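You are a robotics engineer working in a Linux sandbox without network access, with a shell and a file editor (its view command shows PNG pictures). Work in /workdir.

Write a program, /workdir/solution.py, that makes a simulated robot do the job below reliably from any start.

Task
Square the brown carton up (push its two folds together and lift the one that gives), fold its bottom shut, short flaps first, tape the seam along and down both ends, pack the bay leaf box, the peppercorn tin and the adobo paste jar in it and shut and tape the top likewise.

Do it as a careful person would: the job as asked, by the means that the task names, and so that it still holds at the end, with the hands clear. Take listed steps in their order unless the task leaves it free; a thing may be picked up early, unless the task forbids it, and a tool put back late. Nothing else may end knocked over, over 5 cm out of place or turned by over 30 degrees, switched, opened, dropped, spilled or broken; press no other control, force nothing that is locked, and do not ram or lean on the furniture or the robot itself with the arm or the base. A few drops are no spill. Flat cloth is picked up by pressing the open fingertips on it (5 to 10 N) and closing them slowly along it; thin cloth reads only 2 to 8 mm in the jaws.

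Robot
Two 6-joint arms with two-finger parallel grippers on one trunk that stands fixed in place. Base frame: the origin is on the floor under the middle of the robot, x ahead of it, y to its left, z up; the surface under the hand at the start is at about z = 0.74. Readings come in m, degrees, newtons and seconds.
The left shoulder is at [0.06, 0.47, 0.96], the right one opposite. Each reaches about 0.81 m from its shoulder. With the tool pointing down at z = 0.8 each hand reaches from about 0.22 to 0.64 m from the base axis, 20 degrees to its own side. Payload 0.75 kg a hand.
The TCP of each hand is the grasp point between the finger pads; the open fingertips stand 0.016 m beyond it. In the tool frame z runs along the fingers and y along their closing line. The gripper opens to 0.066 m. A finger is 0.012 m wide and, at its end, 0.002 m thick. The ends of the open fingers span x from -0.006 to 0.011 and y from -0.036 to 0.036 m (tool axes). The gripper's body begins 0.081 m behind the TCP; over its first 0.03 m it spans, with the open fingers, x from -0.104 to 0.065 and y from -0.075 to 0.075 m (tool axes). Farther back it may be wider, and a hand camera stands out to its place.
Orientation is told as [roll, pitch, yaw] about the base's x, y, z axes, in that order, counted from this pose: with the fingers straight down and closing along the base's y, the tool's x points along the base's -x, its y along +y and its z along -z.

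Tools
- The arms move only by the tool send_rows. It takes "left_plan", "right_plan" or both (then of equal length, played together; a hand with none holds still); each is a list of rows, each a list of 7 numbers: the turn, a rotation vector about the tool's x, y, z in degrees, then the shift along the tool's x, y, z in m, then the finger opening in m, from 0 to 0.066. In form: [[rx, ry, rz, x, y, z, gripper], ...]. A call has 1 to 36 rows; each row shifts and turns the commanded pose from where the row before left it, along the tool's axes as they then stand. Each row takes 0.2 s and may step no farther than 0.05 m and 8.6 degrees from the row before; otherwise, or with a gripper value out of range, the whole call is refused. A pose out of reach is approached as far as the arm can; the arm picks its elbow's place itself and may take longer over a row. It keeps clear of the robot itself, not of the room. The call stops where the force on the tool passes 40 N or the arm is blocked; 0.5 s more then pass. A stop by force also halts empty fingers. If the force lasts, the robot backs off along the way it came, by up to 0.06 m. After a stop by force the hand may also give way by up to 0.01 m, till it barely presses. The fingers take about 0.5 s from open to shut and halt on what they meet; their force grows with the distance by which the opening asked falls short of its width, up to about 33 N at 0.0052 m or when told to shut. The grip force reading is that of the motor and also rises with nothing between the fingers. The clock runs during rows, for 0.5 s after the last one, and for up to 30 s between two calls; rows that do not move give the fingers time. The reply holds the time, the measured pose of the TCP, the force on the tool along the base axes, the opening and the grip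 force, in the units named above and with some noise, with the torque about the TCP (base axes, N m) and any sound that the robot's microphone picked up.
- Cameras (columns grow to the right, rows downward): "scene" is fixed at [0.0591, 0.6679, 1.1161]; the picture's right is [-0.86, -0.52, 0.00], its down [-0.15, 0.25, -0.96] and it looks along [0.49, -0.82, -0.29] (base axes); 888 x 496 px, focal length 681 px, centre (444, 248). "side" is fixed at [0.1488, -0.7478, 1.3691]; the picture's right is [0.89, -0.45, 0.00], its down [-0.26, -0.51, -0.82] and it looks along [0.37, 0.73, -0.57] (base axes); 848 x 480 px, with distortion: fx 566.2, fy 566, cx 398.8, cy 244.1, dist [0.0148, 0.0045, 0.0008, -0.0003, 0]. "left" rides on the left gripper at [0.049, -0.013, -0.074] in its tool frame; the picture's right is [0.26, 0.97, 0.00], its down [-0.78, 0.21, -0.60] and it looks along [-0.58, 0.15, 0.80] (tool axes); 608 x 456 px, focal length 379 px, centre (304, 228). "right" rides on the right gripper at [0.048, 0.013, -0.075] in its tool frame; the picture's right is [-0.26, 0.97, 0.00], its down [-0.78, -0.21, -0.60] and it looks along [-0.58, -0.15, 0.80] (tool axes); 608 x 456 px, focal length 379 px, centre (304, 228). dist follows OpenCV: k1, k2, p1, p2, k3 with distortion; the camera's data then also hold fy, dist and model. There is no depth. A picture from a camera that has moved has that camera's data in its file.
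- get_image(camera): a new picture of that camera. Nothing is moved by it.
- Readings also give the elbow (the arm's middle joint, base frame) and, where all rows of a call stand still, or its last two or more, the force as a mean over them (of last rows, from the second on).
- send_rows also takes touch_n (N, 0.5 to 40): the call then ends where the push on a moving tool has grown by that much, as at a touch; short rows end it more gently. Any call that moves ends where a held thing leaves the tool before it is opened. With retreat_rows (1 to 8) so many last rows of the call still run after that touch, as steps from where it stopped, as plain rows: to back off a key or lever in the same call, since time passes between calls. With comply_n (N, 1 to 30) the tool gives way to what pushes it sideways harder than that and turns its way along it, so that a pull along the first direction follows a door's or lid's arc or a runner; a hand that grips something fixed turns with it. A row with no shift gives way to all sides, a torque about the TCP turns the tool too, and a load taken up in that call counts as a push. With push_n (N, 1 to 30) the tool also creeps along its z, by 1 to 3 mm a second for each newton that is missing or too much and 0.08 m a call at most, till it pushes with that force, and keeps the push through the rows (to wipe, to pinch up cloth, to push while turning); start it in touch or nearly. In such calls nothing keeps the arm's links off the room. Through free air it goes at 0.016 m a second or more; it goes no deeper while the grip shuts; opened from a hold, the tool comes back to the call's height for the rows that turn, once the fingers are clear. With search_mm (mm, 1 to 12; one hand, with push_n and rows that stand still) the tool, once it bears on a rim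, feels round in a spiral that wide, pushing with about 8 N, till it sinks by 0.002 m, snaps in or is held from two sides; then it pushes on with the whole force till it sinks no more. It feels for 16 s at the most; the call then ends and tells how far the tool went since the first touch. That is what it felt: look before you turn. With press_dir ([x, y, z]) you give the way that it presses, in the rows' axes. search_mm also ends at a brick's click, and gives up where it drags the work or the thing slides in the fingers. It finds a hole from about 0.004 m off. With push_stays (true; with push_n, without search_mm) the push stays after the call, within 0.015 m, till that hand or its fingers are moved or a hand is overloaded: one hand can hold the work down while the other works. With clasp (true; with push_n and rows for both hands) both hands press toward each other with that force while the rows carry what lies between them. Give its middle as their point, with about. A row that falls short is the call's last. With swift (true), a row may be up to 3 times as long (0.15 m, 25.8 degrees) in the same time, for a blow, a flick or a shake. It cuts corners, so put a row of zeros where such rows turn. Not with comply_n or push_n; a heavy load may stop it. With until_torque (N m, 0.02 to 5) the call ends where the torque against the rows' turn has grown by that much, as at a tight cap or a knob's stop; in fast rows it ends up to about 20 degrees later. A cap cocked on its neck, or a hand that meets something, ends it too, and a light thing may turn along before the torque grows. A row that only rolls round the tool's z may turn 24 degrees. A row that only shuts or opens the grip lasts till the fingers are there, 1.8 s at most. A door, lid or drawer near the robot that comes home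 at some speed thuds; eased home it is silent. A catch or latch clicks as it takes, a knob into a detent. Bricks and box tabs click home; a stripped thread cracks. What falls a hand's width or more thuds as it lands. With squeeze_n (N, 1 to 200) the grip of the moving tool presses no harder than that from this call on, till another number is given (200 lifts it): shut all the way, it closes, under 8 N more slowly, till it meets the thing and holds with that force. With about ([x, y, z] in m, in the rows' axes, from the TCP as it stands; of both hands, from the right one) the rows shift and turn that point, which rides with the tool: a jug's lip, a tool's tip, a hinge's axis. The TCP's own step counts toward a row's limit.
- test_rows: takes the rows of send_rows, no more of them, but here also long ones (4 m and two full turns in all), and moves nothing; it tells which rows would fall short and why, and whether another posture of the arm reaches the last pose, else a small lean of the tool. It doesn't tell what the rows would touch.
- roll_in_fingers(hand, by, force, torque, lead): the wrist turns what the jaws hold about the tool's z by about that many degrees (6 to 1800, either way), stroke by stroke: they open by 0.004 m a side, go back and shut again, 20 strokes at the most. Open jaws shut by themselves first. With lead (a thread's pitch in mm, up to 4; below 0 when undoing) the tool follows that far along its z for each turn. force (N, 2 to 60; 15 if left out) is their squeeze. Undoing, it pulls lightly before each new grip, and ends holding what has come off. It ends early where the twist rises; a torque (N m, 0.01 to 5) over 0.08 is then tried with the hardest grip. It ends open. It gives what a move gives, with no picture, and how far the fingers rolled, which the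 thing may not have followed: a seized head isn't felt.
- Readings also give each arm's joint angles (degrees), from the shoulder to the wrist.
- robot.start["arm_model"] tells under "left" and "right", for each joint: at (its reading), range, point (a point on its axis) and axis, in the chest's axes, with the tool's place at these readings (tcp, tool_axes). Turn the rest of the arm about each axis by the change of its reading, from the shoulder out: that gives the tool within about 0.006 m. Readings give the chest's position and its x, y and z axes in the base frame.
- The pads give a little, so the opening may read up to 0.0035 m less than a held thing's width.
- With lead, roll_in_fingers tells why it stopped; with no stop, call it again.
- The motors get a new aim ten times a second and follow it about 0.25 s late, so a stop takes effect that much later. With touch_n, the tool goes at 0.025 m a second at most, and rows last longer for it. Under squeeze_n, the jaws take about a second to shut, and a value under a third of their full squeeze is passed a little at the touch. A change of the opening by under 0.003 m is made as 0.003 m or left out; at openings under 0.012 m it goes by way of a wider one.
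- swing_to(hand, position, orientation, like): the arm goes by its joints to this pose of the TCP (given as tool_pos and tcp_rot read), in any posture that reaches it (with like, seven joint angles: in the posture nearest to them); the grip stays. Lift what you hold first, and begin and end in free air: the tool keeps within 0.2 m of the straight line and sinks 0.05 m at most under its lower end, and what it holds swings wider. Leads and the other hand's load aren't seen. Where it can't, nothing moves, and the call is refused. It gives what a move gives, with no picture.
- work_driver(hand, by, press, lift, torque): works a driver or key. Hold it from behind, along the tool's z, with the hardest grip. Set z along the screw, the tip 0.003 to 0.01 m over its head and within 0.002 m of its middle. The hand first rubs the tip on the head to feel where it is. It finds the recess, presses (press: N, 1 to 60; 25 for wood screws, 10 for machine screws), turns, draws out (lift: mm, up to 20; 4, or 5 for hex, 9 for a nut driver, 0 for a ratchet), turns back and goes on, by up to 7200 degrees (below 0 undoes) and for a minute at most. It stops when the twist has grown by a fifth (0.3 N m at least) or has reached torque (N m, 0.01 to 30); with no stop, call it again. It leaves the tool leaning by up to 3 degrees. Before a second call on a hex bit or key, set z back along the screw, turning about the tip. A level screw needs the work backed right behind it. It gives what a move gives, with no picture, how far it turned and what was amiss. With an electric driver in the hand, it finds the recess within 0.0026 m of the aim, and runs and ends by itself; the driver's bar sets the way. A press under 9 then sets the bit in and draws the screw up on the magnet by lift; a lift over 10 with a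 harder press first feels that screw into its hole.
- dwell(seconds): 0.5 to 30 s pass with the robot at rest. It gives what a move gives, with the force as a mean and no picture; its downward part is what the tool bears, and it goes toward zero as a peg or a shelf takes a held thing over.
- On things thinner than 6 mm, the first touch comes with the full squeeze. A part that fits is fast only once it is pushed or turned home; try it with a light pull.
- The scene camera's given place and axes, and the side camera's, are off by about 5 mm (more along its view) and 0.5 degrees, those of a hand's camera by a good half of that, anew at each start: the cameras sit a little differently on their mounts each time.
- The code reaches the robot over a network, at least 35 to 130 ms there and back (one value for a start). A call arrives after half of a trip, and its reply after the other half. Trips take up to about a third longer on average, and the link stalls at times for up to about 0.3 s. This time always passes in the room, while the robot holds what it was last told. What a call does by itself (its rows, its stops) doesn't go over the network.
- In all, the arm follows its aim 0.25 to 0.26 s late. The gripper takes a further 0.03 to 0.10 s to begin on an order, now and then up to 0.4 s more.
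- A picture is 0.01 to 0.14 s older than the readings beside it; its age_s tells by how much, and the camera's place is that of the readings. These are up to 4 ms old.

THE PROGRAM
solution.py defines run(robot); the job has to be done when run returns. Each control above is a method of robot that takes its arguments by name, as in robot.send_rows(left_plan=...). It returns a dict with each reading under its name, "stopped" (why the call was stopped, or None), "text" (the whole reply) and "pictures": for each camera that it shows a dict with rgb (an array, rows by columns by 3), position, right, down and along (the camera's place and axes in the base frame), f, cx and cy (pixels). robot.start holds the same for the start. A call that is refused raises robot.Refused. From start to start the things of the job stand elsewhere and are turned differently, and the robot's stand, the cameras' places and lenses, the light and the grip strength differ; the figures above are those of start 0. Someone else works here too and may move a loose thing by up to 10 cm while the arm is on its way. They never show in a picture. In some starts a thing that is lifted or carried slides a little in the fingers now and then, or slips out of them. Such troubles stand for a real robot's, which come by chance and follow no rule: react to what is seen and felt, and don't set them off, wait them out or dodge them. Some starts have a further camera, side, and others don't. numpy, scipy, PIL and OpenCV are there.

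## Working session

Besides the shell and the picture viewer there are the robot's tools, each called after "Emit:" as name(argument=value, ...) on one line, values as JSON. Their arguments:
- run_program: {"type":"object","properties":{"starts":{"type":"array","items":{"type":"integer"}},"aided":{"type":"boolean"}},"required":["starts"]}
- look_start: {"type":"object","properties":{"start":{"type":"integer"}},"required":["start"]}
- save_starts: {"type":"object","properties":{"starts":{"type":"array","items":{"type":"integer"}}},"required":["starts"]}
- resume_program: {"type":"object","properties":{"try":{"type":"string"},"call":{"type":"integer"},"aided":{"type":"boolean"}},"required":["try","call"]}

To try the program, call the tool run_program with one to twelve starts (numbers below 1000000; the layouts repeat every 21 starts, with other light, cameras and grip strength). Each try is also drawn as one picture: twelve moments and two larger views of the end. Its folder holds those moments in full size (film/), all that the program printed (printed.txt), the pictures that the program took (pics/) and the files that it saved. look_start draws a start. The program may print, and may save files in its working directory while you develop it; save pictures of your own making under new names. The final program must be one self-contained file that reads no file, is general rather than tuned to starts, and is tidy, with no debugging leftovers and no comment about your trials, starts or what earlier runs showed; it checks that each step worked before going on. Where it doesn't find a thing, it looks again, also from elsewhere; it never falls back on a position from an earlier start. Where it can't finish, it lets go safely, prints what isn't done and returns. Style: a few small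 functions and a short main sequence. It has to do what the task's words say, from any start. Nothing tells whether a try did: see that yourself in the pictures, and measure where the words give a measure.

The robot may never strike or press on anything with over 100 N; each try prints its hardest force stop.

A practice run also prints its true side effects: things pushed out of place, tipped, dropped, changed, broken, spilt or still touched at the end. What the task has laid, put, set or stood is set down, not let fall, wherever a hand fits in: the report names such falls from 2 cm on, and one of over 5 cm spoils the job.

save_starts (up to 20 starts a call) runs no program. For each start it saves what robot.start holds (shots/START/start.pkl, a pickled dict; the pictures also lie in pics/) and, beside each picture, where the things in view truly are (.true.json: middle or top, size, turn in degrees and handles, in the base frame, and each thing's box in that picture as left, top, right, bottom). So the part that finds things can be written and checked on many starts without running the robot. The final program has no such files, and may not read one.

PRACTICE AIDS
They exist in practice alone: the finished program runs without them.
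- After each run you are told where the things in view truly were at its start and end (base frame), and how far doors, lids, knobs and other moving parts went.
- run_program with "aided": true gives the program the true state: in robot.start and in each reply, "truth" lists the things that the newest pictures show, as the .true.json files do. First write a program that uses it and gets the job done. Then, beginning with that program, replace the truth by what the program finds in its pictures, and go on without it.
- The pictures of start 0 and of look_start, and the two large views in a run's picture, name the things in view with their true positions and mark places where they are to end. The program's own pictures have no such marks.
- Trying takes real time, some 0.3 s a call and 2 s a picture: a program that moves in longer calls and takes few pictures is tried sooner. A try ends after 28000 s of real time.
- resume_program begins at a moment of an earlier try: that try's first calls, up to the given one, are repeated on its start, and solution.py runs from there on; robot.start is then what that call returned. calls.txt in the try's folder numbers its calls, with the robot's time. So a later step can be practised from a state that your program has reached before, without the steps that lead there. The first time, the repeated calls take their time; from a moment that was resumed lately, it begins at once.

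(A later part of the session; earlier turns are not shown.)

```bash
cd /workdir; ./lq 085 'TROUBLE|FAILED|MOVED (leaf|pink|red)|tape gaps 0.0[1-9]' 170 10
```

```text
== 465
TROUBLE the bay leaf box has moved @ ['<lambda>', 'pack', 'pack_one', 'close_on', 'hover_over']
== 466
== 467
== 468
== 469
== 470
== 471
    MOVED pink tray [0.527, 0.047, 0.747] [0.56, 0.05, 0.747] 108.0 118.0 0 calls 740 766
TROUBLE the tape does not stick @ ['<lambda>', 'tape_end', 'tape_half']
== 472
== 473
== 474
TROUBLE the bay leaf box has moved @ ['<lambda>', 'pack', 'pack_one', 'close_on', 'hover_over']
TROUBLE the right hand cannot reach [ 0.47  -0.192  0.99 ] @ ['<lambda>', 'pack', 'pack_one', 'put_in', 'move', 'steps', 'solve']
    MOVED pink tray [0.489, 0.122, 0.747] [0.487, 0.133, 0.747] -62.0 -65.0 0 calls 536 544
TROUBLE stopped in row 1 (right hand): the force on the tool passed its limit at 53 N (the readings are from after the stop); the commanded pose is now the measured one @
TROUBLE stopped in row 1 (right hand): the force on the tool passed its limit at 48 N (the readings are from after the stop); the commanded pose is now the measured one @
TROUBLE stopped in row 3 (right hand): the force on the tool passed its limit at 40 N (the readings are from after the stop); the commanded pose is now the measured one @
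TROUBLE the left hand cannot reach [ 0.462 -0.025  0.831] @ ['tape_end', 'shut', 'carry', 'tumble', 'go', 'move', 'steps', 'solve']
TROUBLE the left hand cannot reach [ 0.46  -0.024  0.831] @ ['tape_end', 'shut', 'carry', 'tumble', 'go', 'move', 'steps', 'solve']
TROUBLE the left hand cannot reach [ 0.46  -0.024  0.831] @ ['tape_end', 'shut', 'carry', 'tumble', 'go', 'move', 'steps', 'solve']
TROUBLE the left hand cannot reach [ 0.46  -0.024  0.831] @ ['tape_end', 'shut', 'carry', 'tumble', 'go', 'move', 'steps', 'solve']
== 475
== 476
TROUBLE the peppercorn tin has moved @ ['<lambda>', 'pack', 'pack_one', 'close_on', 'hover_over']
```

```bash
cd /workdir; sed -n '/CHECKPOINT stand/,$p' runs/085_start474/log.txt | grep -v -E 'found|contrast|meet' | cut -c1-215 | head -75
```

```text
CHECKPOINT stand 391 t=712
    route bay leaf box 3.6 Grasp(side='left', azimuth=-57.78162098217904, tilt=20, along=0, lean=0, veer=0) (array([0.33, 0.02]), Grasp(side='left', azimuth=-85, tilt=20, along=0, lean=0, veer=0))
      saw bay leaf box [0.56 0.16] -58.0 err [0 0] 0.0  share 0.90 views 2 h 0.04 px 10311
      saw bay leaf box [0.559 0.161] -57.5 err [-1  1] 0.5  share 0.99 views 1 h 0.04 px 23596
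      saw bay leaf box [0.56 0.16] -57.4 err [0 0] 0.6  share 0.97 views 1 h 0.04 px 40947
      miss [-5. -0. -5.]
[408] gripped t=742 l:e3/-1/0 F-12/6/2 o49 r:e-6/-2/-1 F3/-0/1 o66 w 89.6 b 90/90/90/90 t 0/-0/1/1 404/-185/792 82/90 | 561/161/762 -58/0 in hand 4/-0/8 
[410] lifted t=744 l:e1/1/-1 F2/-1/-7 o49 r:e-6/-2/-1 F2/-0/0 o66 w 89.6 b 90/90/90/90 t 0/-0/1/1 404/-185/792 82/90 | 560/163/841 -57/0 in hand 4/-0/8 
      kept bay leaf box 75939 0.00
[415] put t=750 l:e3/-2/3 F-2/2/3 o49 r:e-6/-2/-1 F3/-0/0 o66 w 89.6 b 90/90/90/90 t 0/-0/1/1 404/-185/792 82/90 | 332/19/763 -85/0 in hand 4/-1/8 
[416] let go t=754 l:e1/1/1 F1/-1/-7 o66 r:e-6/-2/-1 F1/0/1 o66 w 89.6 b 90/90/90/90 t 0/-0/1/1 404/-185/792 82/90 | 331/20/758 -85/0 in hand 30/-0/87 
    route bay leaf box 0.2 Grasp(side='right', azimuth=95.0, tilt=27, along=0.02, lean=0, veer=0) None
      saw bay leaf box [0.333 0.019] -84.8 err [ 2 -1] 0.2  share 0.59 views 2 h 0.04 px 8327
      saw bay leaf box [ 0.309 -0.01 ] -76.3 err [ 4 26] 10.7  share 0.39 views 1 h 0.04 px 2824
TROUBLE the bay leaf box has moved @ ['<lambda>', 'pack', 'pack_one', 'close_on', 'hover_over']
      saw carton [ 0.482 -0.195] -98.5 err [2 0] -0.2   w 89.6 | upr/-98/0.0/5/2/-0/4 0.82 79.0k
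    route bay leaf box 0.2 Grasp(side='right', azimuth=95.23493699884912, tilt=27, along=0.02, lean=0, veer=0) None
      saw bay leaf box [ 0.307 -0.036] -86.8 err [2 0] 0.2  share 0.82 views 2 h 0.04 px 7765
    route bay leaf box 0.2 Grasp(side='right', azimuth=93.23574541327248, tilt=27, along=0.02, lean=0, veer=0) None
      saw bay leaf box [ 0.305 -0.037] -86.8 err [ 0 -1] 0.2  share 0.76 views 2 h 0.04 px 7059
      saw bay leaf box [ 0.304 -0.04 ] -86.8 err [-1 -4] 0.2  share 0.72 views 1 h 0.04 px 6808
      saw bay leaf box [ 0.304 -0.042] -86.9 err [-1 -6] 0.1  share 0.73 views 1 h 0.04 px 19919
      miss [2. 1. 3.]
[449] gripped t=806 l:e2/2/3 F3/-1/-0 o66 r:e0/-1/0 F2/5/0 o49 w 89.6 b 90/90/90/90 t 0/-0/1/1 404/-185/792 82/90 | 304/-35/759 -86/0 in hand 18/0/5 
[451] lifted t=809 l:e2/3/4 F3/0/-1 o66 r:e1/-2/-1 F2/1/-7 o49 w 89.6 b 90/90/90/90 t 0/-0/1/1 404/-185/792 82/90 | 305/-36/957 -87/0 in hand 18/-0/5 
      kept bay leaf box 70127 0.12
[457] in t=820 l:e2/3/4 F2/-0/-0 o66 r:e-0/-0/0 F10/10/-6 o49 w 89.6 b 90/90/90/90 t 0/-0/1/0 406/-186/792 82/90 | 516/-158/787 172/10 in hand 19/0/5 
[458] floor t=821 l:e2/3/4 F2/-1/-0 o66 r:e3/-0/11 F-6/-3/14 o49 w 89.6 b 90/90/90/90 t 0/-0/1/2 408/-185/792 82/90 | 519/-158/780 172/10 in hand 19/-0/5 
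[459] packed t=828 l:e2/3/4 F2/-0/0 o66 r:e-3/-0/0 F2/1/-6 o62 w 89.6 b 90/90/90/90 t 0/-0/1/1 409/-185/792 82/90 | 520/-155/765 172/0 in hand 85/46/204 
    inside [('bay', 4806), ('pep', 0), ('ado', 1)]
      saw carton [ 0.488 -0.195] -98.3 err [3 0] -0.4   w 89.6 | upr/-98/0.0/4/3/0/4 0.82 67.9k
CHECKPOINT pack1 464 t=838
    route peppercorn tin 3.1 Grasp(side='left', azimuth=-9.191671706893594, tilt=5, along=0, lean=0, veer=0) (array([0.33, 0.05]), Grasp(side='left', azimuth=-5, tilt=5, along=0, lean=0, veer=0))
      saw peppercorn tin [0.49  0.121] -180.0 err [ 1 -1]   share 1.00 views 2 h 0.045 px 3929
      saw peppercorn tin [0.489 0.121] -180.0 err [ 0 -1]   share 0.79 views 1 h 0.045 px 9088
      saw peppercorn tin [0.49 0.12] -180.0 err [ 1 -2]   share 0.63 views 1 h 0.045 px 13217
      miss [-0. -1. -2.]
[481] gripped t=868 l:e1/-3/-0 F0/1/4 o51 r:e-6/2/-2 F2/-0/1 o66 w 89.6 b 90/90/90/90 t 0/-0/1/1 409/-185/792 82/90 | 490/119/765 -62/0 in hand 2/1/10 
[483] lifted t=870 l:e-1/-1/-3 F2/-2/-7 o51 r:e-6/2/-2 F3/-1/1 o66 w 89.6 b 90/90/90/90 t 0/-0/1/1 409/-185/792 82/90 | 488/121/842 -62/1 in hand 1/1/11 
      kept peppercorn tin 23108 0.06
[490] put t=878 l:e3/-2/5 F2/-2/4 o51 r:e-6/2/-1 F1/-2/0 o66 w 89.6 b 90/90/90/90 t 0/-0/1/1 409/-185/792 82/90 | 333/48/768 -59/1 in hand 1/0/11 
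[491] let go t=881 l:e-2/-1/4 F0/-1/-6 o66 r:e-6/2/-1 F1/-0/1 o66 w 89.6 b 90/90/90/90 t 0/-0/1/1 409/-185/792 82/90 | 333/48/761 -59/0 in hand 4/-1/97 
    route peppercorn tin 0.0 Grasp(side='right', azimuth=np.float64(62.560272051800695), tilt=27, along=0.0, lean=0, veer=0) None
      saw peppercorn tin [0.335 0.048] -180.0 err [2 0]   share 0.51 views 2 h 0.045 px -366
      saw peppercorn tin [0.331 0.046] -180.0 err [-2 -2]   share 0.66 views 1 h 0.045 px 6119
      saw peppercorn tin [0.333 0.046] -180.0 err [ 0 -2]   share 0.54 views 1 h 0.045 px 9539
      miss [ 1. -0. -0.]
[504] gripped t=903 l:e-2/1/4 F4/-1/2 o66 r:e-1/-0/-1 F-2/-5/3 o51 w 89.6 b 90/90/90/90 t 0/-0/1/1 409/-185/792 82/90 | 331/49/761 -58/0 in hand 4/0/14 
[506] lifted t=906 l:e-2/1/4 F3/-1/0 o66 r:e-3/1/-4 F2/2/-6 o51 w 89.6 b 90/90/90/90 t 0/-0/1/1 409/-185/792 82/90 | 330/50/957 -54/3 in hand 4/-0/15 
      kept peppercorn tin 20645 0.28
[512] in t=916 l:e-2/1/4 F2/-2/0 o66 r:e-0/0/-0 F10/7/-7 o51 w 89.6 b 90/90/90/90 t 0/-0/1/1 409/-185/792 82/90 | 525/-244/789 -125/10 in hand 5/-1/15 
[513] floor t=917 l:e-3/1/4 F1/-1/-1 o66 r:e2/2/6 F-4/-3/9 o51 w 89.6 b 90/90/90/90 t 0/-0/1/1 409/-185/792 82/90 | 527/-242/777 -126/9 in hand 5/-0/15 
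[514] packed t=924 l:e-3/1/5 F2/-0/0 o66 r:e-1/1/-0 F2/1/-6 o62 w 89.6 b 90/90/90/90 t 0/-0/1/1 409/-185/792 82/90 | 527/-244/768 -126/0 in hand 74/-43/211 
    inside [('bay', 4859), ('pep', 1695), ('ado', 0)]
      saw carton [ 0.488 -0.195] -98.2 err [2 1] -0.2   w 89.6 | upr/-98/0.0/5/3/-0/4 0.81 63.2k
CHECKPOINT pack2 519 t=934
    route adobo paste jar 2.5 Grasp(side='right', azimuth=np.float64(56.903520400549624), tilt=34, along=0.0, lean=0, veer=0) None
      saw adobo paste jar [0.419 0.084] -180.0 err [0 0]   share 0.64 views 2 h 0.045 px -249
      saw adobo paste jar [0.42  0.084] -180.0 err [1 0]   share 0.77 views 1 h 0.045 px 12138
      saw adobo paste jar [0.422 0.087] -180.0 err [3 3]   share 0.20 views 1 h 0.045 px 18220
      miss [-0.  1. -0.]
[533] gripped t=960 l:e-3/2/5 F3/0/0 o66 r:e1/-1/-1 F2/2/3 o51 w 89.6 b 90/90/90/90 t 0/-0/1/1 409/-185/792 82/90 | 421/83/765 -61/0 in hand 5/-0/8 
[535] lifted t=963 l:e-3/2/5 F2/-1/0 o66 r:e1/-1/-5 F2/3/-6 o51 w 89.6 b 90/90/90/90 t 0/-0/1/1 409/-185/792 82/90 | 421/84/961 -62/0 in hand 5/-0/9 
      kept adobo paste jar 27894 0.00
[541] in t=975 l:e-3/2/5 F2/-0/-0 o66 r:e-1/0/-1 F16/9/-6 o51 w 89.6 b 90/90/90/90 t 0/-0/1/1 409/-185/792 82/90 | 440/-230/793 53/11 in hand 5/-0/9 
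[542] floor t=976 l:e-3/2/5 F2/0/0 o66 r:e-1/2/6 F-9/-5/12 o51 w 89.6 b 90/90/90/90 t 0/-0/1/1 409/-185/792 82/90 | 439/-228/782 54/10 in hand 5/0/10 
TROUBLE the right hand cannot reach [ 0.47  -0.192  0.99 ] @ ['<lambda>', 'pack', 'pack_one', 'put_in', 'move', 'steps', 'solve']
    MOVED bay leaf box [0.52, -0.155, 0.765] [0.514, -0.084, 0.765] 172.0 158.0 0 calls 543 544
    MOVED peppercorn tin [0.527, -0.244, 0.768] [0.498, -0.171, 0.768] -126.0 -140.0 0 calls 543 544
    MOVED pink tray [0.489, 0.122, 0.747] [0.487, 0.133, 0.747] -62.0 -65.0 0 calls 536 544
    MOVED peppercorn tin [0.498, -0.171, 0.768] [0.499, -0.174, 0.777] -140.0 -138.0 4 calls 544 545
    call 546 stopped in row 1 (right hand): the force on the tool passed its limit at 53 N (the readings are from after the stop); the commanded pose is now the measured one
TROUBLE stopped in row 1 (right hand): the force on the tool passed its limit at 53 N (the readings are from after the stop); the commanded pose is now the measured one @ ['withdraw', '<lambda>', 'put_down', 'settle
    MOVED peppercorn tin [0.499, -0.174, 0.777] [0.495, -0.171, 0.768] -138.0 -140.0 0 calls 546 547
    MOVED bay leaf box [0.508, -0.087, 0.765] [0.502, -0.121, 0.774] 159.0 157.0 12 calls 550 551
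```

View /workdir/runs/085_start474/film.png

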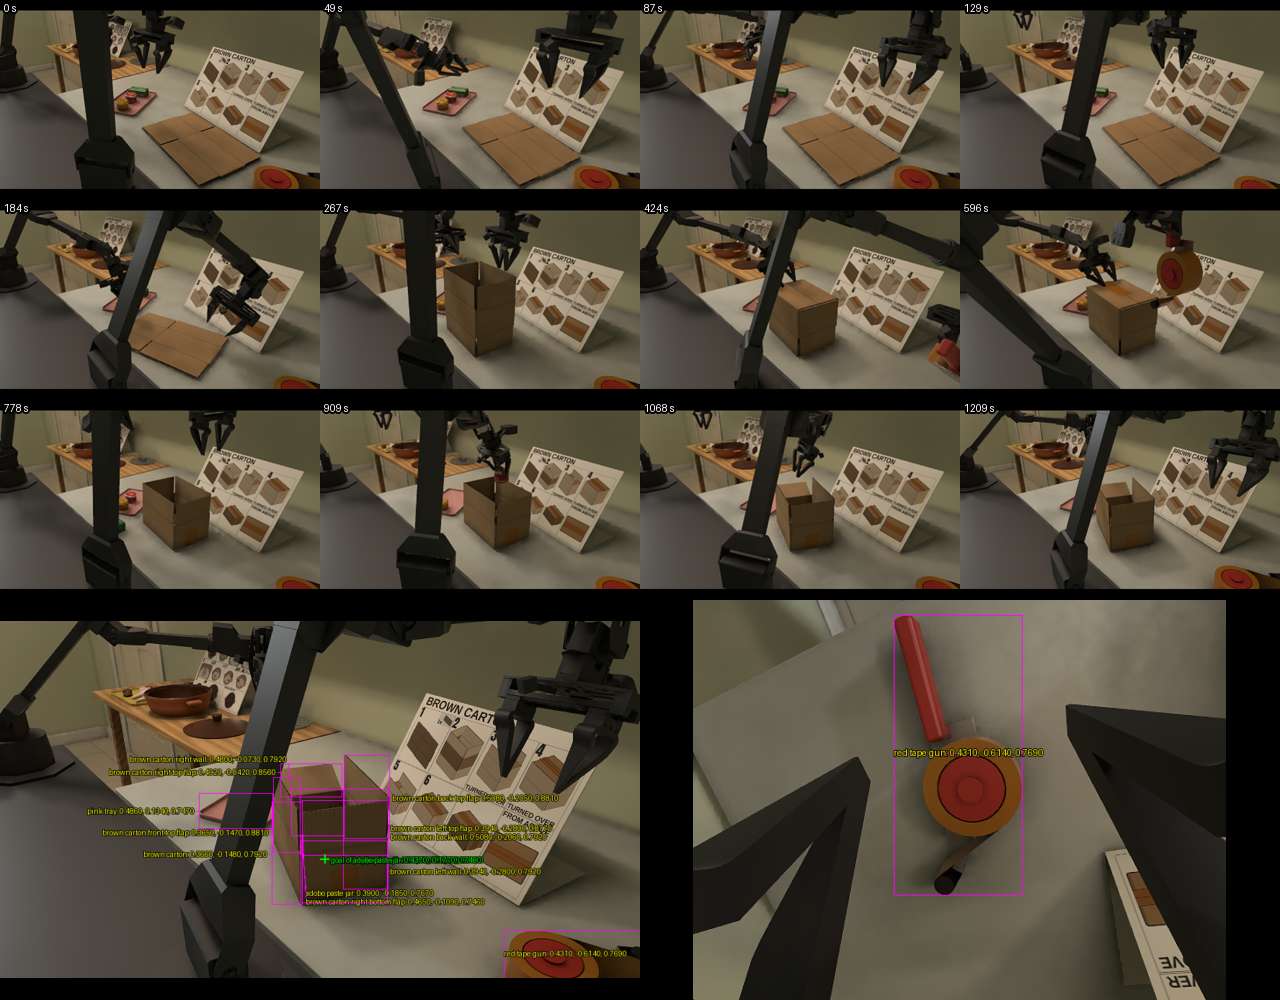

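```bash
cd /workdir && wc -l src/* && cat src/i_pack.py
```

```text
   200 src/a_geo.py
   256 src/b_arm.py
   280 src/c_see.py
    42 src/d_survey.py
   194 src/d_things.py
   212 src/e_carton.py
   146 src/f_flaps.py
   170 src/g_tape.py
   179 src/h_plan.py
   206 src/i_pack.py
   300 src/k_job.py
    33 src/z_main.py
  2218 total


# ---------------------------------------------------------------- packing

# The fingers tilt along the thing's azimuth and grip it off its middle by along; lean and veer help them to reach.
Grasp = namedtuple('Grasp', 'side azimuth tilt along lean veer', defaults=(0, 0))
PACKING_TILT = 27
LIFT = {'left': 0.08, 'right': 0.2}              # the right hand has to pass over the carton
SLOTS = {BAY.name: (-1, 1), TIN.name: (1, 1), JAR.name: (1, -1)}      # corners of the carton


def grasping(kind, item, grasp, grip=OPEN):
    way = heading(grasp.azimuth)
    axes = turn(way, grasp.lean) @ pointing(grasp.azimuth + grasp.veer, grasp.tilt)
    return item.at(0, 0, kind.hull[3] - 0.009) + way * grasp.along, axes, grip, NONE


def grasp_cost(room, kind, item, grasp):
    pose = grasping(kind, item, grasp)
    stages = pose, raised(pose, LIFT[grasp.side])
    if any(inverse(grasp.side, *stage[:2]) is None for stage in stages):
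        return 1000.0
    return float(max(room.strain(grasp.side, stage, (kind, TRAY), 0.013) for stage in stages))


def tilted(kind, azimuth, more):
    """A grasp that will do for packing."""
    return Grasp('right', azimuth, PACKING_TILT + more, 0.02 * (kind is BAY))


def packing_grasp(room, kind, item):
    """The cost of the best grasp with which the right hand can put a thing into the carton, and that grasp."""
    radial = bearing(item.place - SHOULDER['right'])
    azimuths = (item.yaw, item.yaw + 180) if kind.period else radial + np.arange(-60, 61, 15)
    grasps = [tilted(kind, azimuth, more) for azimuth in azimuths for more in (0, 7, 14)]
    unease = lambda grasp: 1 - cosd(grasp.azimuth - radial) + over(grasp.tilt, PACKING_TILT, 7)
    return min((grasp_cost(room, kind, item, grasp) + unease(grasp), grasp) for grasp in grasps)


def fetching_grasp(room, kind, item):
    """Likewise for any grasp of either hand that will do to bring the thing nearer."""
    grasps = []
    for side, tilt, lean in itertools.product(SHOULDER, (5, 20, 30, 40, 48), (0, -7, 7, -14, 14, -20, 20)):
        if kind.period:
            ways = itertools.product((item.yaw, item.yaw + 180), (0, -0.025, 0.025), (0, -12, 12))
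        else:
            ways = [(bearing(item.place - SHOULDER[side]) + turned, 0, 0) for turned in range(-90, 91, 15)]
        grasps += [Grasp(side, azimuth, tilt, along, lean, veer) for azimuth, along, veer in ways]
    twist = lambda grasp: 0.3 * (1 - cosd(grasp.azimuth - bearing(item.place - SHOULDER[grasp.side])))
    unease = lambda grasp: np.sum((V(*grasp[2:]) / V(45, 0.03, 10, 10)) ** 2) + twist(grasp)
    return min((grasp_cost(room, kind, item, grasp) + unease(grasp), grasp) for grasp in grasps)


def halfway(room, kind, grasp):
    """The best free spot for the right hand to take a thing over: its cost, its site and the grasp to set it down."""
    tray, best = room.site(TRAY), (np.inf, None, None)
    for x, y, yaw in itertools.product(np.arange(room.front + 0.04, room.back - 0.03, 0.015),
                                       np.arange(-0.01, 0.19, 0.015), (35, 55, 75, 95)):
        item = Site(V(x, y, TABLE), yaw)
        foot = item.points(rim_points(kind))
        on_tray = np.all(np.abs((foot - tray.place) @ tray.axes)[:, :2] < V(0.069, 0.114))
        cost = over(-room.gap(foot, (kind, TRAY) if on_tray else (kind,)), -0.018, 0.005) + ((y - 0.07) / 0.1) ** 2
        if cost < min(best[0], 8):
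            cost += min(grasp_cost(room, kind, item, tilted(kind, yaw, more)) + more / 7 for more in (0, 7))
            for azimuth in (yaw, yaw - 180) if kind.period else (yaw - 40, yaw - 130):
                way = Grasp(grasp.side, azimuth, grasp.tilt, grasp.along)
                best = min(best, (cost + grasp_cost(room, kind, item, way), item, way), key=lambda choice: choice[0])
    return best


def route(room, kind):
    """The cost of packing a thing, its first grasp, and the spot and grasp to set it down with if it needs a second."""
    direct = *packing_grasp(room, kind, room.site(kind)), None
    if direct[0] < 3:
        return direct
    cost, grasp = fetching_grasp(room, kind, room.site(kind))
    further, *relay = halfway(room, kind, grasp)
    return direct if direct[0] < 3 + cost + further else (3 + cost + further, grasp, relay)


def check_held(arm, kind):
    if not (0.03 if kind is BAY else 0.042) < arm.opening < 0.058:
        raise Trouble(f'the {kind.name} is not in the fingers')


def close_on(rig, arm, kind, item, grasp):
    """Comes down on a thing, looking twice on the way, and shuts the fingers; returns its site."""
    send(rig, arm, raised(grasping(kind, item, grasp), LIFT[arm.side]))
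    item = hover_over(rig, arm, kind, item, raised(grasping(kind, item, grasp), 0.06))
    pose = grasping(kind, item, grasp)
    wide = (pose[0] + heading(grasp.azimuth - 90) * 0.032 * sind(grasp.lean), *pose[1:])   # room for the lower finger
    hover_over(rig, arm, kind, item, raised(wide, 0.03))
    rig.settle(arm)
    lower_round(rig, arm, raised(wide, 0.018), raised(pose, 0.016), pose)
    rig.one(arm, [(*pose[:2], 0, NONE)] * 6, squeeze_n=9 if kind is BAY else 16)
    show('gripped', kind)
    return item


def lift_up(rig, arm, kind):
    """Lifts what is gripped; the hand's camera tells whether it has stayed as it was in the fingers."""
    check_held(arm, kind)
    before = rig.look(arm).marks(kind.colour)
    heights = 0.003, 0.008, 0.016, 0.03, LIFT[arm.side]
    rig.one(arm, arm.line(*[raised(arm.pose, height) for height in heights], step=0.018))
    show('lifted', kind)
    check_held(arm, kind)
    after = rig.look(arm).marks(kind.colour)
    say('      kept', kind.name, (before > 0.5).sum(), '%.2f' % np.mean(after[before > 0.5] < -0.5))
    if ((before > 0.5) & (after < -0.5)).sum() > 0.3 * (before > 0.5).sum():
        raise Trouble(f'the {kind.name} has slid in the fingers')


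def release(rig, arm):
    clear = in_reach(arm.side, raised((*arm.goal, OPEN), LIFT[arm.side]))
    rig.one(arm, arm.line(*[(None, None, OPEN)] * 4, clear, step=0.015))


def turn_in_place(rig, arm, kind, item, grasp):
    """A leaning grasp is too weak to lift with, so it only turns the thing till that runs along the fingers."""
    fingers = arm.goal[1][:, 2]
    straight = Grasp(arm.side, bearing(fingers), math.degrees(math.acos(-fingers[2])), grasp.along)
    item = Site(item.place - 0.012 * heading(straight.azimuth), straight.azimuth)
    rig.one(arm, arm.line(in_reach(arm.side, grasping(kind, item, straight, 0)), step=0.004))
    show('turned', kind)
    release(rig, arm)
    return item


def put_down(rig, arm, kind, item, grasp):
    pose = grasping(kind, item, grasp, 0)
    send(rig, arm, raised(pose, LIFT[arm.side]))
    rig.one(arm, arm.line(raised(pose, 0.02), step=0.02))
    rig.settle(arm)
    rig.one(arm, arm.line(raised(pose, -0.002), step=0.005))
    show('put', kind)
    check_held(arm, kind)
    release(rig, arm)
    show('let go', kind)


def put_in(rig, kind, box):
    """Lowers a thing between the open flaps, moves it over to its corner and lets go of it on the floor."""
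    arm, (end, side) = rig.right, SLOTS[kind.name]
    axes = box.axes @ pointing(90 * side, PACKING_TILT)
    at = lambda u, v, z, lean=0: (box.at(end * u, side * v, kind.hull[3] - 0.005 + z), turn(box.v, -end * lean) @ axes)
    way_in = [at(0, 0.018, 0.155), at(0, 0.041, 0.135), at(0, 0.042, 0.06), at(0.04, 0.042, 0.025, 9)]
    rig.travel(None, (*at(0, 0.018, 0.2), 0))
    rig.settle(arm)
    rig.move(right=arm.line(*way_in, step=0.012))
    rig.settle(arm)
    show('in', kind)
    rig.move(right=arm.line(at(0.04, 0.042, 0.007, 9), step=0.005))
    show('floor', kind)
    check_held(arm, kind)
    way_back = [at(0.04, 0.042, 0.04, 9), *way_in[2::-1], at(0, 0.018, 0.21)]
    rig.move(right=arm.line(*[(None, None, 0.062)] * 4, *way_back, step=0.012))
    show('packed', kind)


def toppling(side, lie, site, tilt, angle, gap=0):
    """The shut fingertips on the left face of a thing on edge, when it has tipped by an angle to its right."""
    _, half, _, height = lie.hull
    point = site.at(0, -half) + site.axes @ turn(X, angle) @ V(0, 2 * half + 0.003 + gap, height - 0.012)
    return with_tip(point, pointing(bearing(site.place - SHOULDER[side]), tilt), 0)


def topple(rig, room, lie, site):
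    """Pushes a thing that stands on edge over: onto its underside, unless there is no room on that side."""
    length, half, _, height = lie.hull
    last, alone = bearing((height, 2 * half)) + 12, [room.things[lie.name][0]]

    def cost(choice):
        arm, way, tilt = choice
        poses = [toppling(arm.side, lie, way, tilt, *stage) for stage in ((0, 0.025), (last, 0))]
        landing = way.points(block((-length, length), (-half - height - 0.02, 0), [0.02]))
        return (sum(room.strain(arm.side, pose, alone) for pose in poses) + room.crowding(landing, alone)
                + over(room.front + 0.03, landing[:, 0].mean(), 0.005)
                + 10 * (way is not site and lie.period > 180) + tilt / 15)
    arm, site, tilt = min(itertools.product(rig.arms, [site, site.moved(yaw=180)], (15, 30, 45)), key=cost)
    start = toppling(arm.side, lie, site, tilt, 0, 0.025)
    park(rig, rig.left if arm is rig.right else rig.right)
    send(rig, arm, in_reach(arm.side, raised(start, 0.12)))
    rig.one(arm, arm.line(raised(start, 0.025)))
    rig.settle(arm)
    lower_round(rig, arm, start)
    arc = [toppling(arm.side, lie, site, tilt, angle) for angle in np.linspace(0, last, 9)]
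    rig.one(arm, arm.line(*arc, step=0.005))
    rig.one(arm, arm.line(in_reach(arm.side, raised(arm.pose, 0.12))))


def find_lying(rig, room, arm, kind):
    """The site of a thing that may have fallen; it is first laid as it should lie."""
    lies = LIES.get(kind.name, [kind])
    for _ in range(7):
        before = room.site(kind)
        lie, site = search(rig, arm, lies, before)
        if not room.note(kind, site).near(before, 0.05, 1000):      # it is seen better from right above
            continue
        if lie is GUN_UPSIDE_DOWN:
            room.note(kind, turn_gun_over(rig, site, room.parking))
        elif lie.hull == kind.hull:
            return site
        else:
            topple(rig, room, lie, site)
    raise Trouble(f'the {kind.name} could not be laid flat')
```

```bash
cd /workdir && cat src/k_job.py src/z_main.py
```

```text
# ---------------------------------------------------------------- the job

class Job:
    """The steps of the job. Each sees what came of it, and can be begun again after trouble."""

    def __init__(self, rig):
        self.rig = rig
        self.guesses = []               # what the carton may be like, the likeliest first
        self.in_hand = None             # the arm that holds something, what that is, and how to put it back
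        self.lost = None                # the arm that has lost something, and what
        self.waiting = [BAY, TIN, JAR]
        self.flaws = []
        self.pivot = HOME.place         # where the carton is turned round
        self.room = self.carton = self.views = self.landing = self.gun_home = None

    def survey(self):
        rig = self.rig
        flat, views = calibrate(rig)
        foot = flat.points(FLAT_RIM)[:, 0]
        room = self.room = Room(min(0.29, foot.min()), foot.max() + 0.02)
        if room.back < 0.57:
            behind = V(room.back, HOME.place[1], TABLE)
            view = view_from(rig, rig.right, behind + V(-0.17, 0, 0.42), behind)
            room.back = max(room.back, bare_depth(view, behind))
        say('    front %.3f back %.3f (%.3f)' % (room.front, room.back, foot.max() + 0.02))
        for arm, kind, side in ((rig.right, GUN, V(0.45, -0.57, TABLE)), (rig.left, TRAY, V(0.48, 0.15, TABLE))):
            room.note(kind, look_for(rig, arm, kind, find(views, kind, side, 0.3) or Site(side, 0)))
        tray = room.site(TRAY)
        for kind in self.waiting:
            room.note(kind, look_for(rig, rig.left, kind, find(views, kind, tray.place, 0.15) or tray))
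        park(rig, rig.left)
        self.gun_home, self.carton = room.site(GUN), Carton(flat, 'lying', STANDING, True, 88)

    def make_room(self):
        """Chooses where to work, and moves the gun aside if it is in the way there."""
        room = self.room
        squaring = squaring_site(room, self.carton.site, [GUN])
        inverted = closing_site(room, self.carton.but(lie='inverted'), [GUN])
        upright = closing_site(room, self.carton.but(lie='upright'), [GUN, *self.waiting])
        self.landing = {'inverted': landing_site(room, UPEND, inverted, 0), 'lying': lying_site(room),
                        'upright': landing_site(room, STAND_UP, upright, 0.07)}
        clasps = [(squaring, UPEND, False), (self.landing['inverted'], UPEND, True),
                  (self.landing['lying'], STAND_UP, False), (self.landing['upright'], STAND_UP, True)]
        handy = Site(np.minimum(self.gun_home.place, V(0.49, 0, TABLE)), self.gun_home.yaw)
        room.parking = parking_site(room, handy, squaring, clasps)
        if not parking_site(room, room.site(GUN), squaring, clasps[:2]).near(room.site(GUN), 0.012, 5):
            self.fetch_gun()
            self.lay_gun(room.parking)

    def fetch_gun(self):
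        gun = find_lying(self.rig, self.room, self.rig.right, GUN)
        self.in_hand = self.rig.right, GUN, lambda: self.lay_gun(self.room.parking)
        take_gun(self.rig, gun)
        if cosd(gun.yaw - self.room.parking.yaw) < 0.7:
            bring_round(self.rig, raised(pivoting(self.room.parking, 44), 0.07))

    def lay_gun(self, site):
        lay_gun_down(self.rig, self.room.note(GUN, site))
        self.in_hand = None

    def return_gun(self):
        for _ in range(3):
            if find_lying(self.rig, self.room, self.rig.right, GUN).near(self.gun_home, 0.025, 15):
                return
            self.fetch_gun()
            self.lay_gun(self.gun_home)
        raise Trouble('the tape gun is not in its place')

    def see(self, arms=None):
        """Finds the carton again, and which of the guesses about it is right."""
        for _ in range(3):
            self.views = carton_views(self.rig, arms or self.rig.arms, self.guesses[0])
            fits = sorted((fit_carton(self.views, guess) for guess in self.guesses), key=lambda fit: -fit[0])
            if {SHUT, AJAR} <= {guess.flaps for guess in self.guesses}:
                is_shut = slot_width(self.views[-1], fits[0][2].rim) < 0.005
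                say('      slot %.0f' % (1000 * slot_width(self.views[-1], fits[0][2].rim)))
                fits = [fit for fit in fits if (fit[2].flaps == SHUT) == is_shut]
            _, share, best = fits[0]
            self.carton = best.but(site=best.site.facing(np.mean([guess.site.yaw for guess in self.guesses])))
            told(BOX, self.carton.site, '')
            if share > 0.4 and self.carton.site.near(self.guesses[0].site, 0.05, 360):
                self.guesses = [self.carton]
                return self.carton
            self.guesses = [guess.but(site=Site(self.carton.site.place, guess.site.yaw)) for guess in self.guesses]
        raise Trouble('the carton is not seen as it should be')

    def expect(self, **changes):
        """Notes what a move should make of the carton, beside what it was before."""
        self.guesses = [self.carton.but(**changes), self.carton]

    def carry(self, choose):
        """Carries the carton to the site that is chosen for it, unless it may stay where it is."""
        for _ in range(3):
            before, goal = self.carton, choose()
            if before.site.near(goal, 0.012, 5):
                return
            self.expect(site=goal)
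            tumble(self.rig, before.site, goal, shifting(self.room, before, goal))
            self.see()
        raise Trouble('the carton could not be moved to its place')

    def place_flat(self):
        for tries in range(8):
            flat = look_for(self.rig, self.rig.right, FLAT, self.carton.site.moved(u=0.075)).moved(u=-0.075)
            self.carton = self.carton.but(site=flat, skew=90)
            goal = squaring_site(self.room, flat)
            if flat.near(goal, 0.006 + 0.002 * tries, 2 + 0.5 * tries):
                return
            degrees = goal.yaw - flat.yaw
            stop = swivelling_site(self.room, flat, goal) if abs(degrees) > 2 else goal
            if abs(degrees) > 2 and flat.near(stop, 0.025, 1):
                self.expect(site=swivelled(flat, degrees))
                swivel(self.rig, flat, degrees)
            else:
                self.expect(site=Site(stop.place, flat.yaw))
                slide(self.rig, flat, stop.place)
            self.carton = self.guesses[0]
        raise Trouble('the flat carton could not be moved to its place')

    def square_up(self):
        for _ in range(3):
            if self.carton.lie != 'lying' or self.carton.skew < 5:
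                return
            if self.carton.skew > 80:
                self.place_flat()
            self.guesses = [self.carton.but(skew=skew) for skew in (0, 40, 85)]
            square(self.rig, self.carton.site, min(84, 90 - self.carton.skew))
            self.see()
        raise Trouble('the carton does not stay square')

    def upend(self):
        self.square_up()
        self.turn_over(UPEND)

    def turn_over(self, how):
        before = self.carton
        if before.lie == how.before:
            self.expect(site=self.landing[how.after], lie=how.after, flaps=STANDING, open_below=how is UPEND,
                        skew=before.skew * (how is UPEND))
            tumble(self.rig, before.site, self.landing[how.after], how)
            self.see()
        if self.carton.lie != how.after:
            raise Trouble('the carton did not turn over')

    def shut(self):
        """Folds the upper flaps, and leaves the left hand holding the long ones down."""
        rig = self.rig
        self.carry(lambda: closing_site(self.room, self.carton, [GUN, BOX], self.carton.site))
        for before, after, fold in ((STANDING, SHORT_IN, fold_short_flaps), (SHORT_IN, NEAR_IN, fold_near_flap)):
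            if self.carton.flaps == before:
                self.expect(flaps=after)
                fold(rig, self.carton.rim)
                if self.see().flaps != after:
                    raise Trouble('a flap did not stay folded')
        before = self.carton
        if before.flaps == SHUT:
            return take_hold(rig, before.rim)
        self.guesses = [before.but(flaps=flaps) for flaps in (SHUT, AJAR, NEAR_IN)]
        fold_long_flaps(rig, before.rim, 30 * (before.flaps == AJAR))
        if self.see([rig.right]).flaps != SHUT:
            raise Trouble('the long flaps are not shut')

    def tape_end(self, last=False):
        """Shuts the carton, and tapes the right half of its seam and the end wall below that."""
        rig = self.rig
        for _ in range(3):
            self.shut()
            rim = self.carton.rim
            self.guesses = [self.carton, self.carton.but(flaps=AJAR)]
            self.fetch_gun()
            tape_half(rig, rim)
            let_go(rig, rim)
            self.lay_gun(self.gun_home if last else self.room.parking)
            if self.see().flaps != SHUT:
                raise Trouble('the tape does not hold the flaps')
            if is_taped(rig, self.carton.rim):
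                return
        self.flaws.append('the tape has a gap')

    def turn_round(self):
        """Turns the carton end for end, in three stages."""
        if self.carton.site.yaw > -120:
            self.carry(lambda: turning_site(self.room, self.carton))
            self.pivot = self.carton.site.place
        for yaw in (-130, -220, HOME.yaw - 180):
            before = self.carton
            if before.site.yaw > yaw + 12:
                self.expect(site=Site(self.pivot, yaw))
                steer(self.rig, before.rim, led_to(before, Site(self.pivot, yaw)))
                if self.see().site.yaw > yaw + 12:
                    raise Trouble('the carton did not turn round')
        self.carton = self.carton.but(site=self.carton.site.moved(yaw=180))
        self.guesses = [self.carton]

    def next_to_pack(self):
        """The first thing that can be packed with ease, or else the easiest, and its route."""
        routes = []
        for kind in self.waiting:
            routes.append((*route(self.room, kind), kind))
            say('    route', kind.name, '%.1f' % routes[-1][0], routes[-1][1], routes[-1][2] and (routes[-1][2][0].place[:2], routes[-1][2][1]))
            if routes[-1][0] < 9:
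                break
        cost, grasp, relay, kind = min(routes, key=lambda choice: choice[0])
        if cost > 200:
            raise Trouble(f'the {kind.name} is out of reach')
        return kind, grasp, relay

    def strike_off(self, kind):
        self.waiting.remove(kind)
        del self.room.things[kind.name]

    def is_packed(self, kind):
        """Looks into the carton, and strikes a thing off if it is seen there."""
        box = self.carton.site
        view = view_from(self.rig, self.rig.right, box.at(0, 0, 0.38), box.place, 40)
        inside = view.cover([box.points(block((-0.105, 0.105), (-0.07, 0.07), (0.01, 0.05)))], view.pose)
        say('    inside', [(k.name[:3], int((view.marks(k.colour)[inside > 0] > 0.5).sum())) for k in (BAY, TIN, JAR)])
        if (view.marks(kind.colour)[inside > 0] > 0.5).sum() < 300:
            return False
        self.strike_off(kind)
        return True

    def pack_one(self):
        """Takes the next thing to the carton, by way of a spot between the hands if need be."""
        rig, room = self.rig, self.room
        room.note(BOX, self.carton.site)
        for _ in range(6):
            kind, grasp, relay = self.next_to_pack()
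            arm = getattr(rig, grasp.side)
            park(rig, rig.left if arm is rig.right else rig.right)
            before = room.site(kind)
            item = room.note(kind, look_for(rig, arm, kind, before))
            if not item.near(before, 0.02, 360) or kind.period and abs(sind(item.yaw - before.yaw)) > 0.17:
                continue
            self.in_hand = arm, kind, lambda: put_down(rig, arm, kind, item, grasp)
            item = close_on(rig, arm, kind, item, grasp)
            if abs(grasp.lean) > 7:
                room.note(kind, turn_in_place(rig, arm, kind, item, grasp))
            elif relay:
                lift_up(rig, arm, kind)
                put_down(rig, arm, kind, room.note(kind, relay[0]), relay[1])
            else:
                lift_up(rig, arm, kind)
                put_in(rig, kind, self.carton.site)
                self.in_hand = None
                if not self.is_packed(kind):
                    self.flaws.append(f'the {kind.name} is not seen in the carton')
                    self.strike_off(kind)
                return self.see()
            self.in_hand = None
        raise Trouble(f'the {kind.name} could not be brought to the carton')

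    def pack(self, count):
        while len(self.waiting) > 3 - count:
            self.pack_one()

    def withdraw(self):
        """Lifts both hands clear; puts back what one of them holds, or looks for what it has lost."""
        rig = self.rig
        rig.move(*[arm.line(*way_out(arm), step=0.015) for arm in rig.arms])
        for arm in rig.arms:
            if arm.adrift:
                rig.anchor(arm)
        if self.in_hand:
            arm, kind, put_back = self.in_hand
            if arm.grip == 0 and arm.opening > 0.012:
                put_back()
            elif arm.grip == 0:
                self.lost = arm, kind
                self.room.note(kind, Site(V(*arm.at[0][:2], TABLE), self.room.site(kind).yaw))
            arm.load, arm.lever, self.in_hand = (0, NONE), NONE, None
        if self.lost:
            arm, kind = self.lost
            if kind is GUN or not self.is_packed(kind):
                find_lying(rig, self.room, arm, kind)
            self.lost = None

    def insist(self, step, times=8):
        """Tries a step till it works; after trouble, withdraws and looks at the carton first."""
        for tries in range(times):
            try:
                if tries:
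                    self.withdraw()
                    if self.guesses:
                        self.see()
                return step()
            except (Trouble, ValueError, self.rig.robot.Refused) as error:
                trouble = error
                say('TROUBLE', error, '@', [f.name for f in traceback.extract_tb(error.__traceback__)][1:])
        raise Trouble(trouble)

    def give_up(self):
        """Puts down what is held, returns the gun if that can be done, and takes the hands away."""
        for step in filter(None, (self.withdraw, self.gun_home and self.return_gun, self.withdraw)):
            try:
                self.insist(step, 1)
            except Trouble as trouble:
                print('Not cleared away, as', trouble)


def steps_of(job):
    return [('finding the things', job.survey),
            ('making room', job.make_room),
            ('squaring the carton up', job.square_up),
            ('turning its bottom up', job.upend),
            ('shutting its bottom and taping one end', job.tape_end),
            ('turning it round', job.turn_round),
            ('taping the other end of its bottom', job.tape_end),
            ('laying it on its side', lambda: job.turn_over(LAY_BACK)),
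            ('standing it up', lambda: job.turn_over(STAND_UP)),
            *[(f'packing thing {count} of 3', lambda count=count: job.pack(count)) for count in (1, 2, 3)],
            ('shutting its top and taping one end', job.tape_end),
            ('turning it round again', job.turn_round),
            ('taping the other end of its top', lambda: job.tape_end(last=True)),
            ('putting the tape gun back', job.return_gun)]


def run(robot):
    job = Job(Rig(robot))
    steps = steps_of(job)
    try:
        while steps:
            job.insist(steps[0][1])
            del steps[0]
    except Trouble as trouble:
        print(f'Stopped, as {trouble}. Not done:', '; '.join(name for name, _ in steps))
        job.give_up()
    for flaw in job.flaws:
        print('Not sure to be right:', flaw)
    if not steps and not job.flaws:
        print('The carton is packed, and taped below and above.')
```

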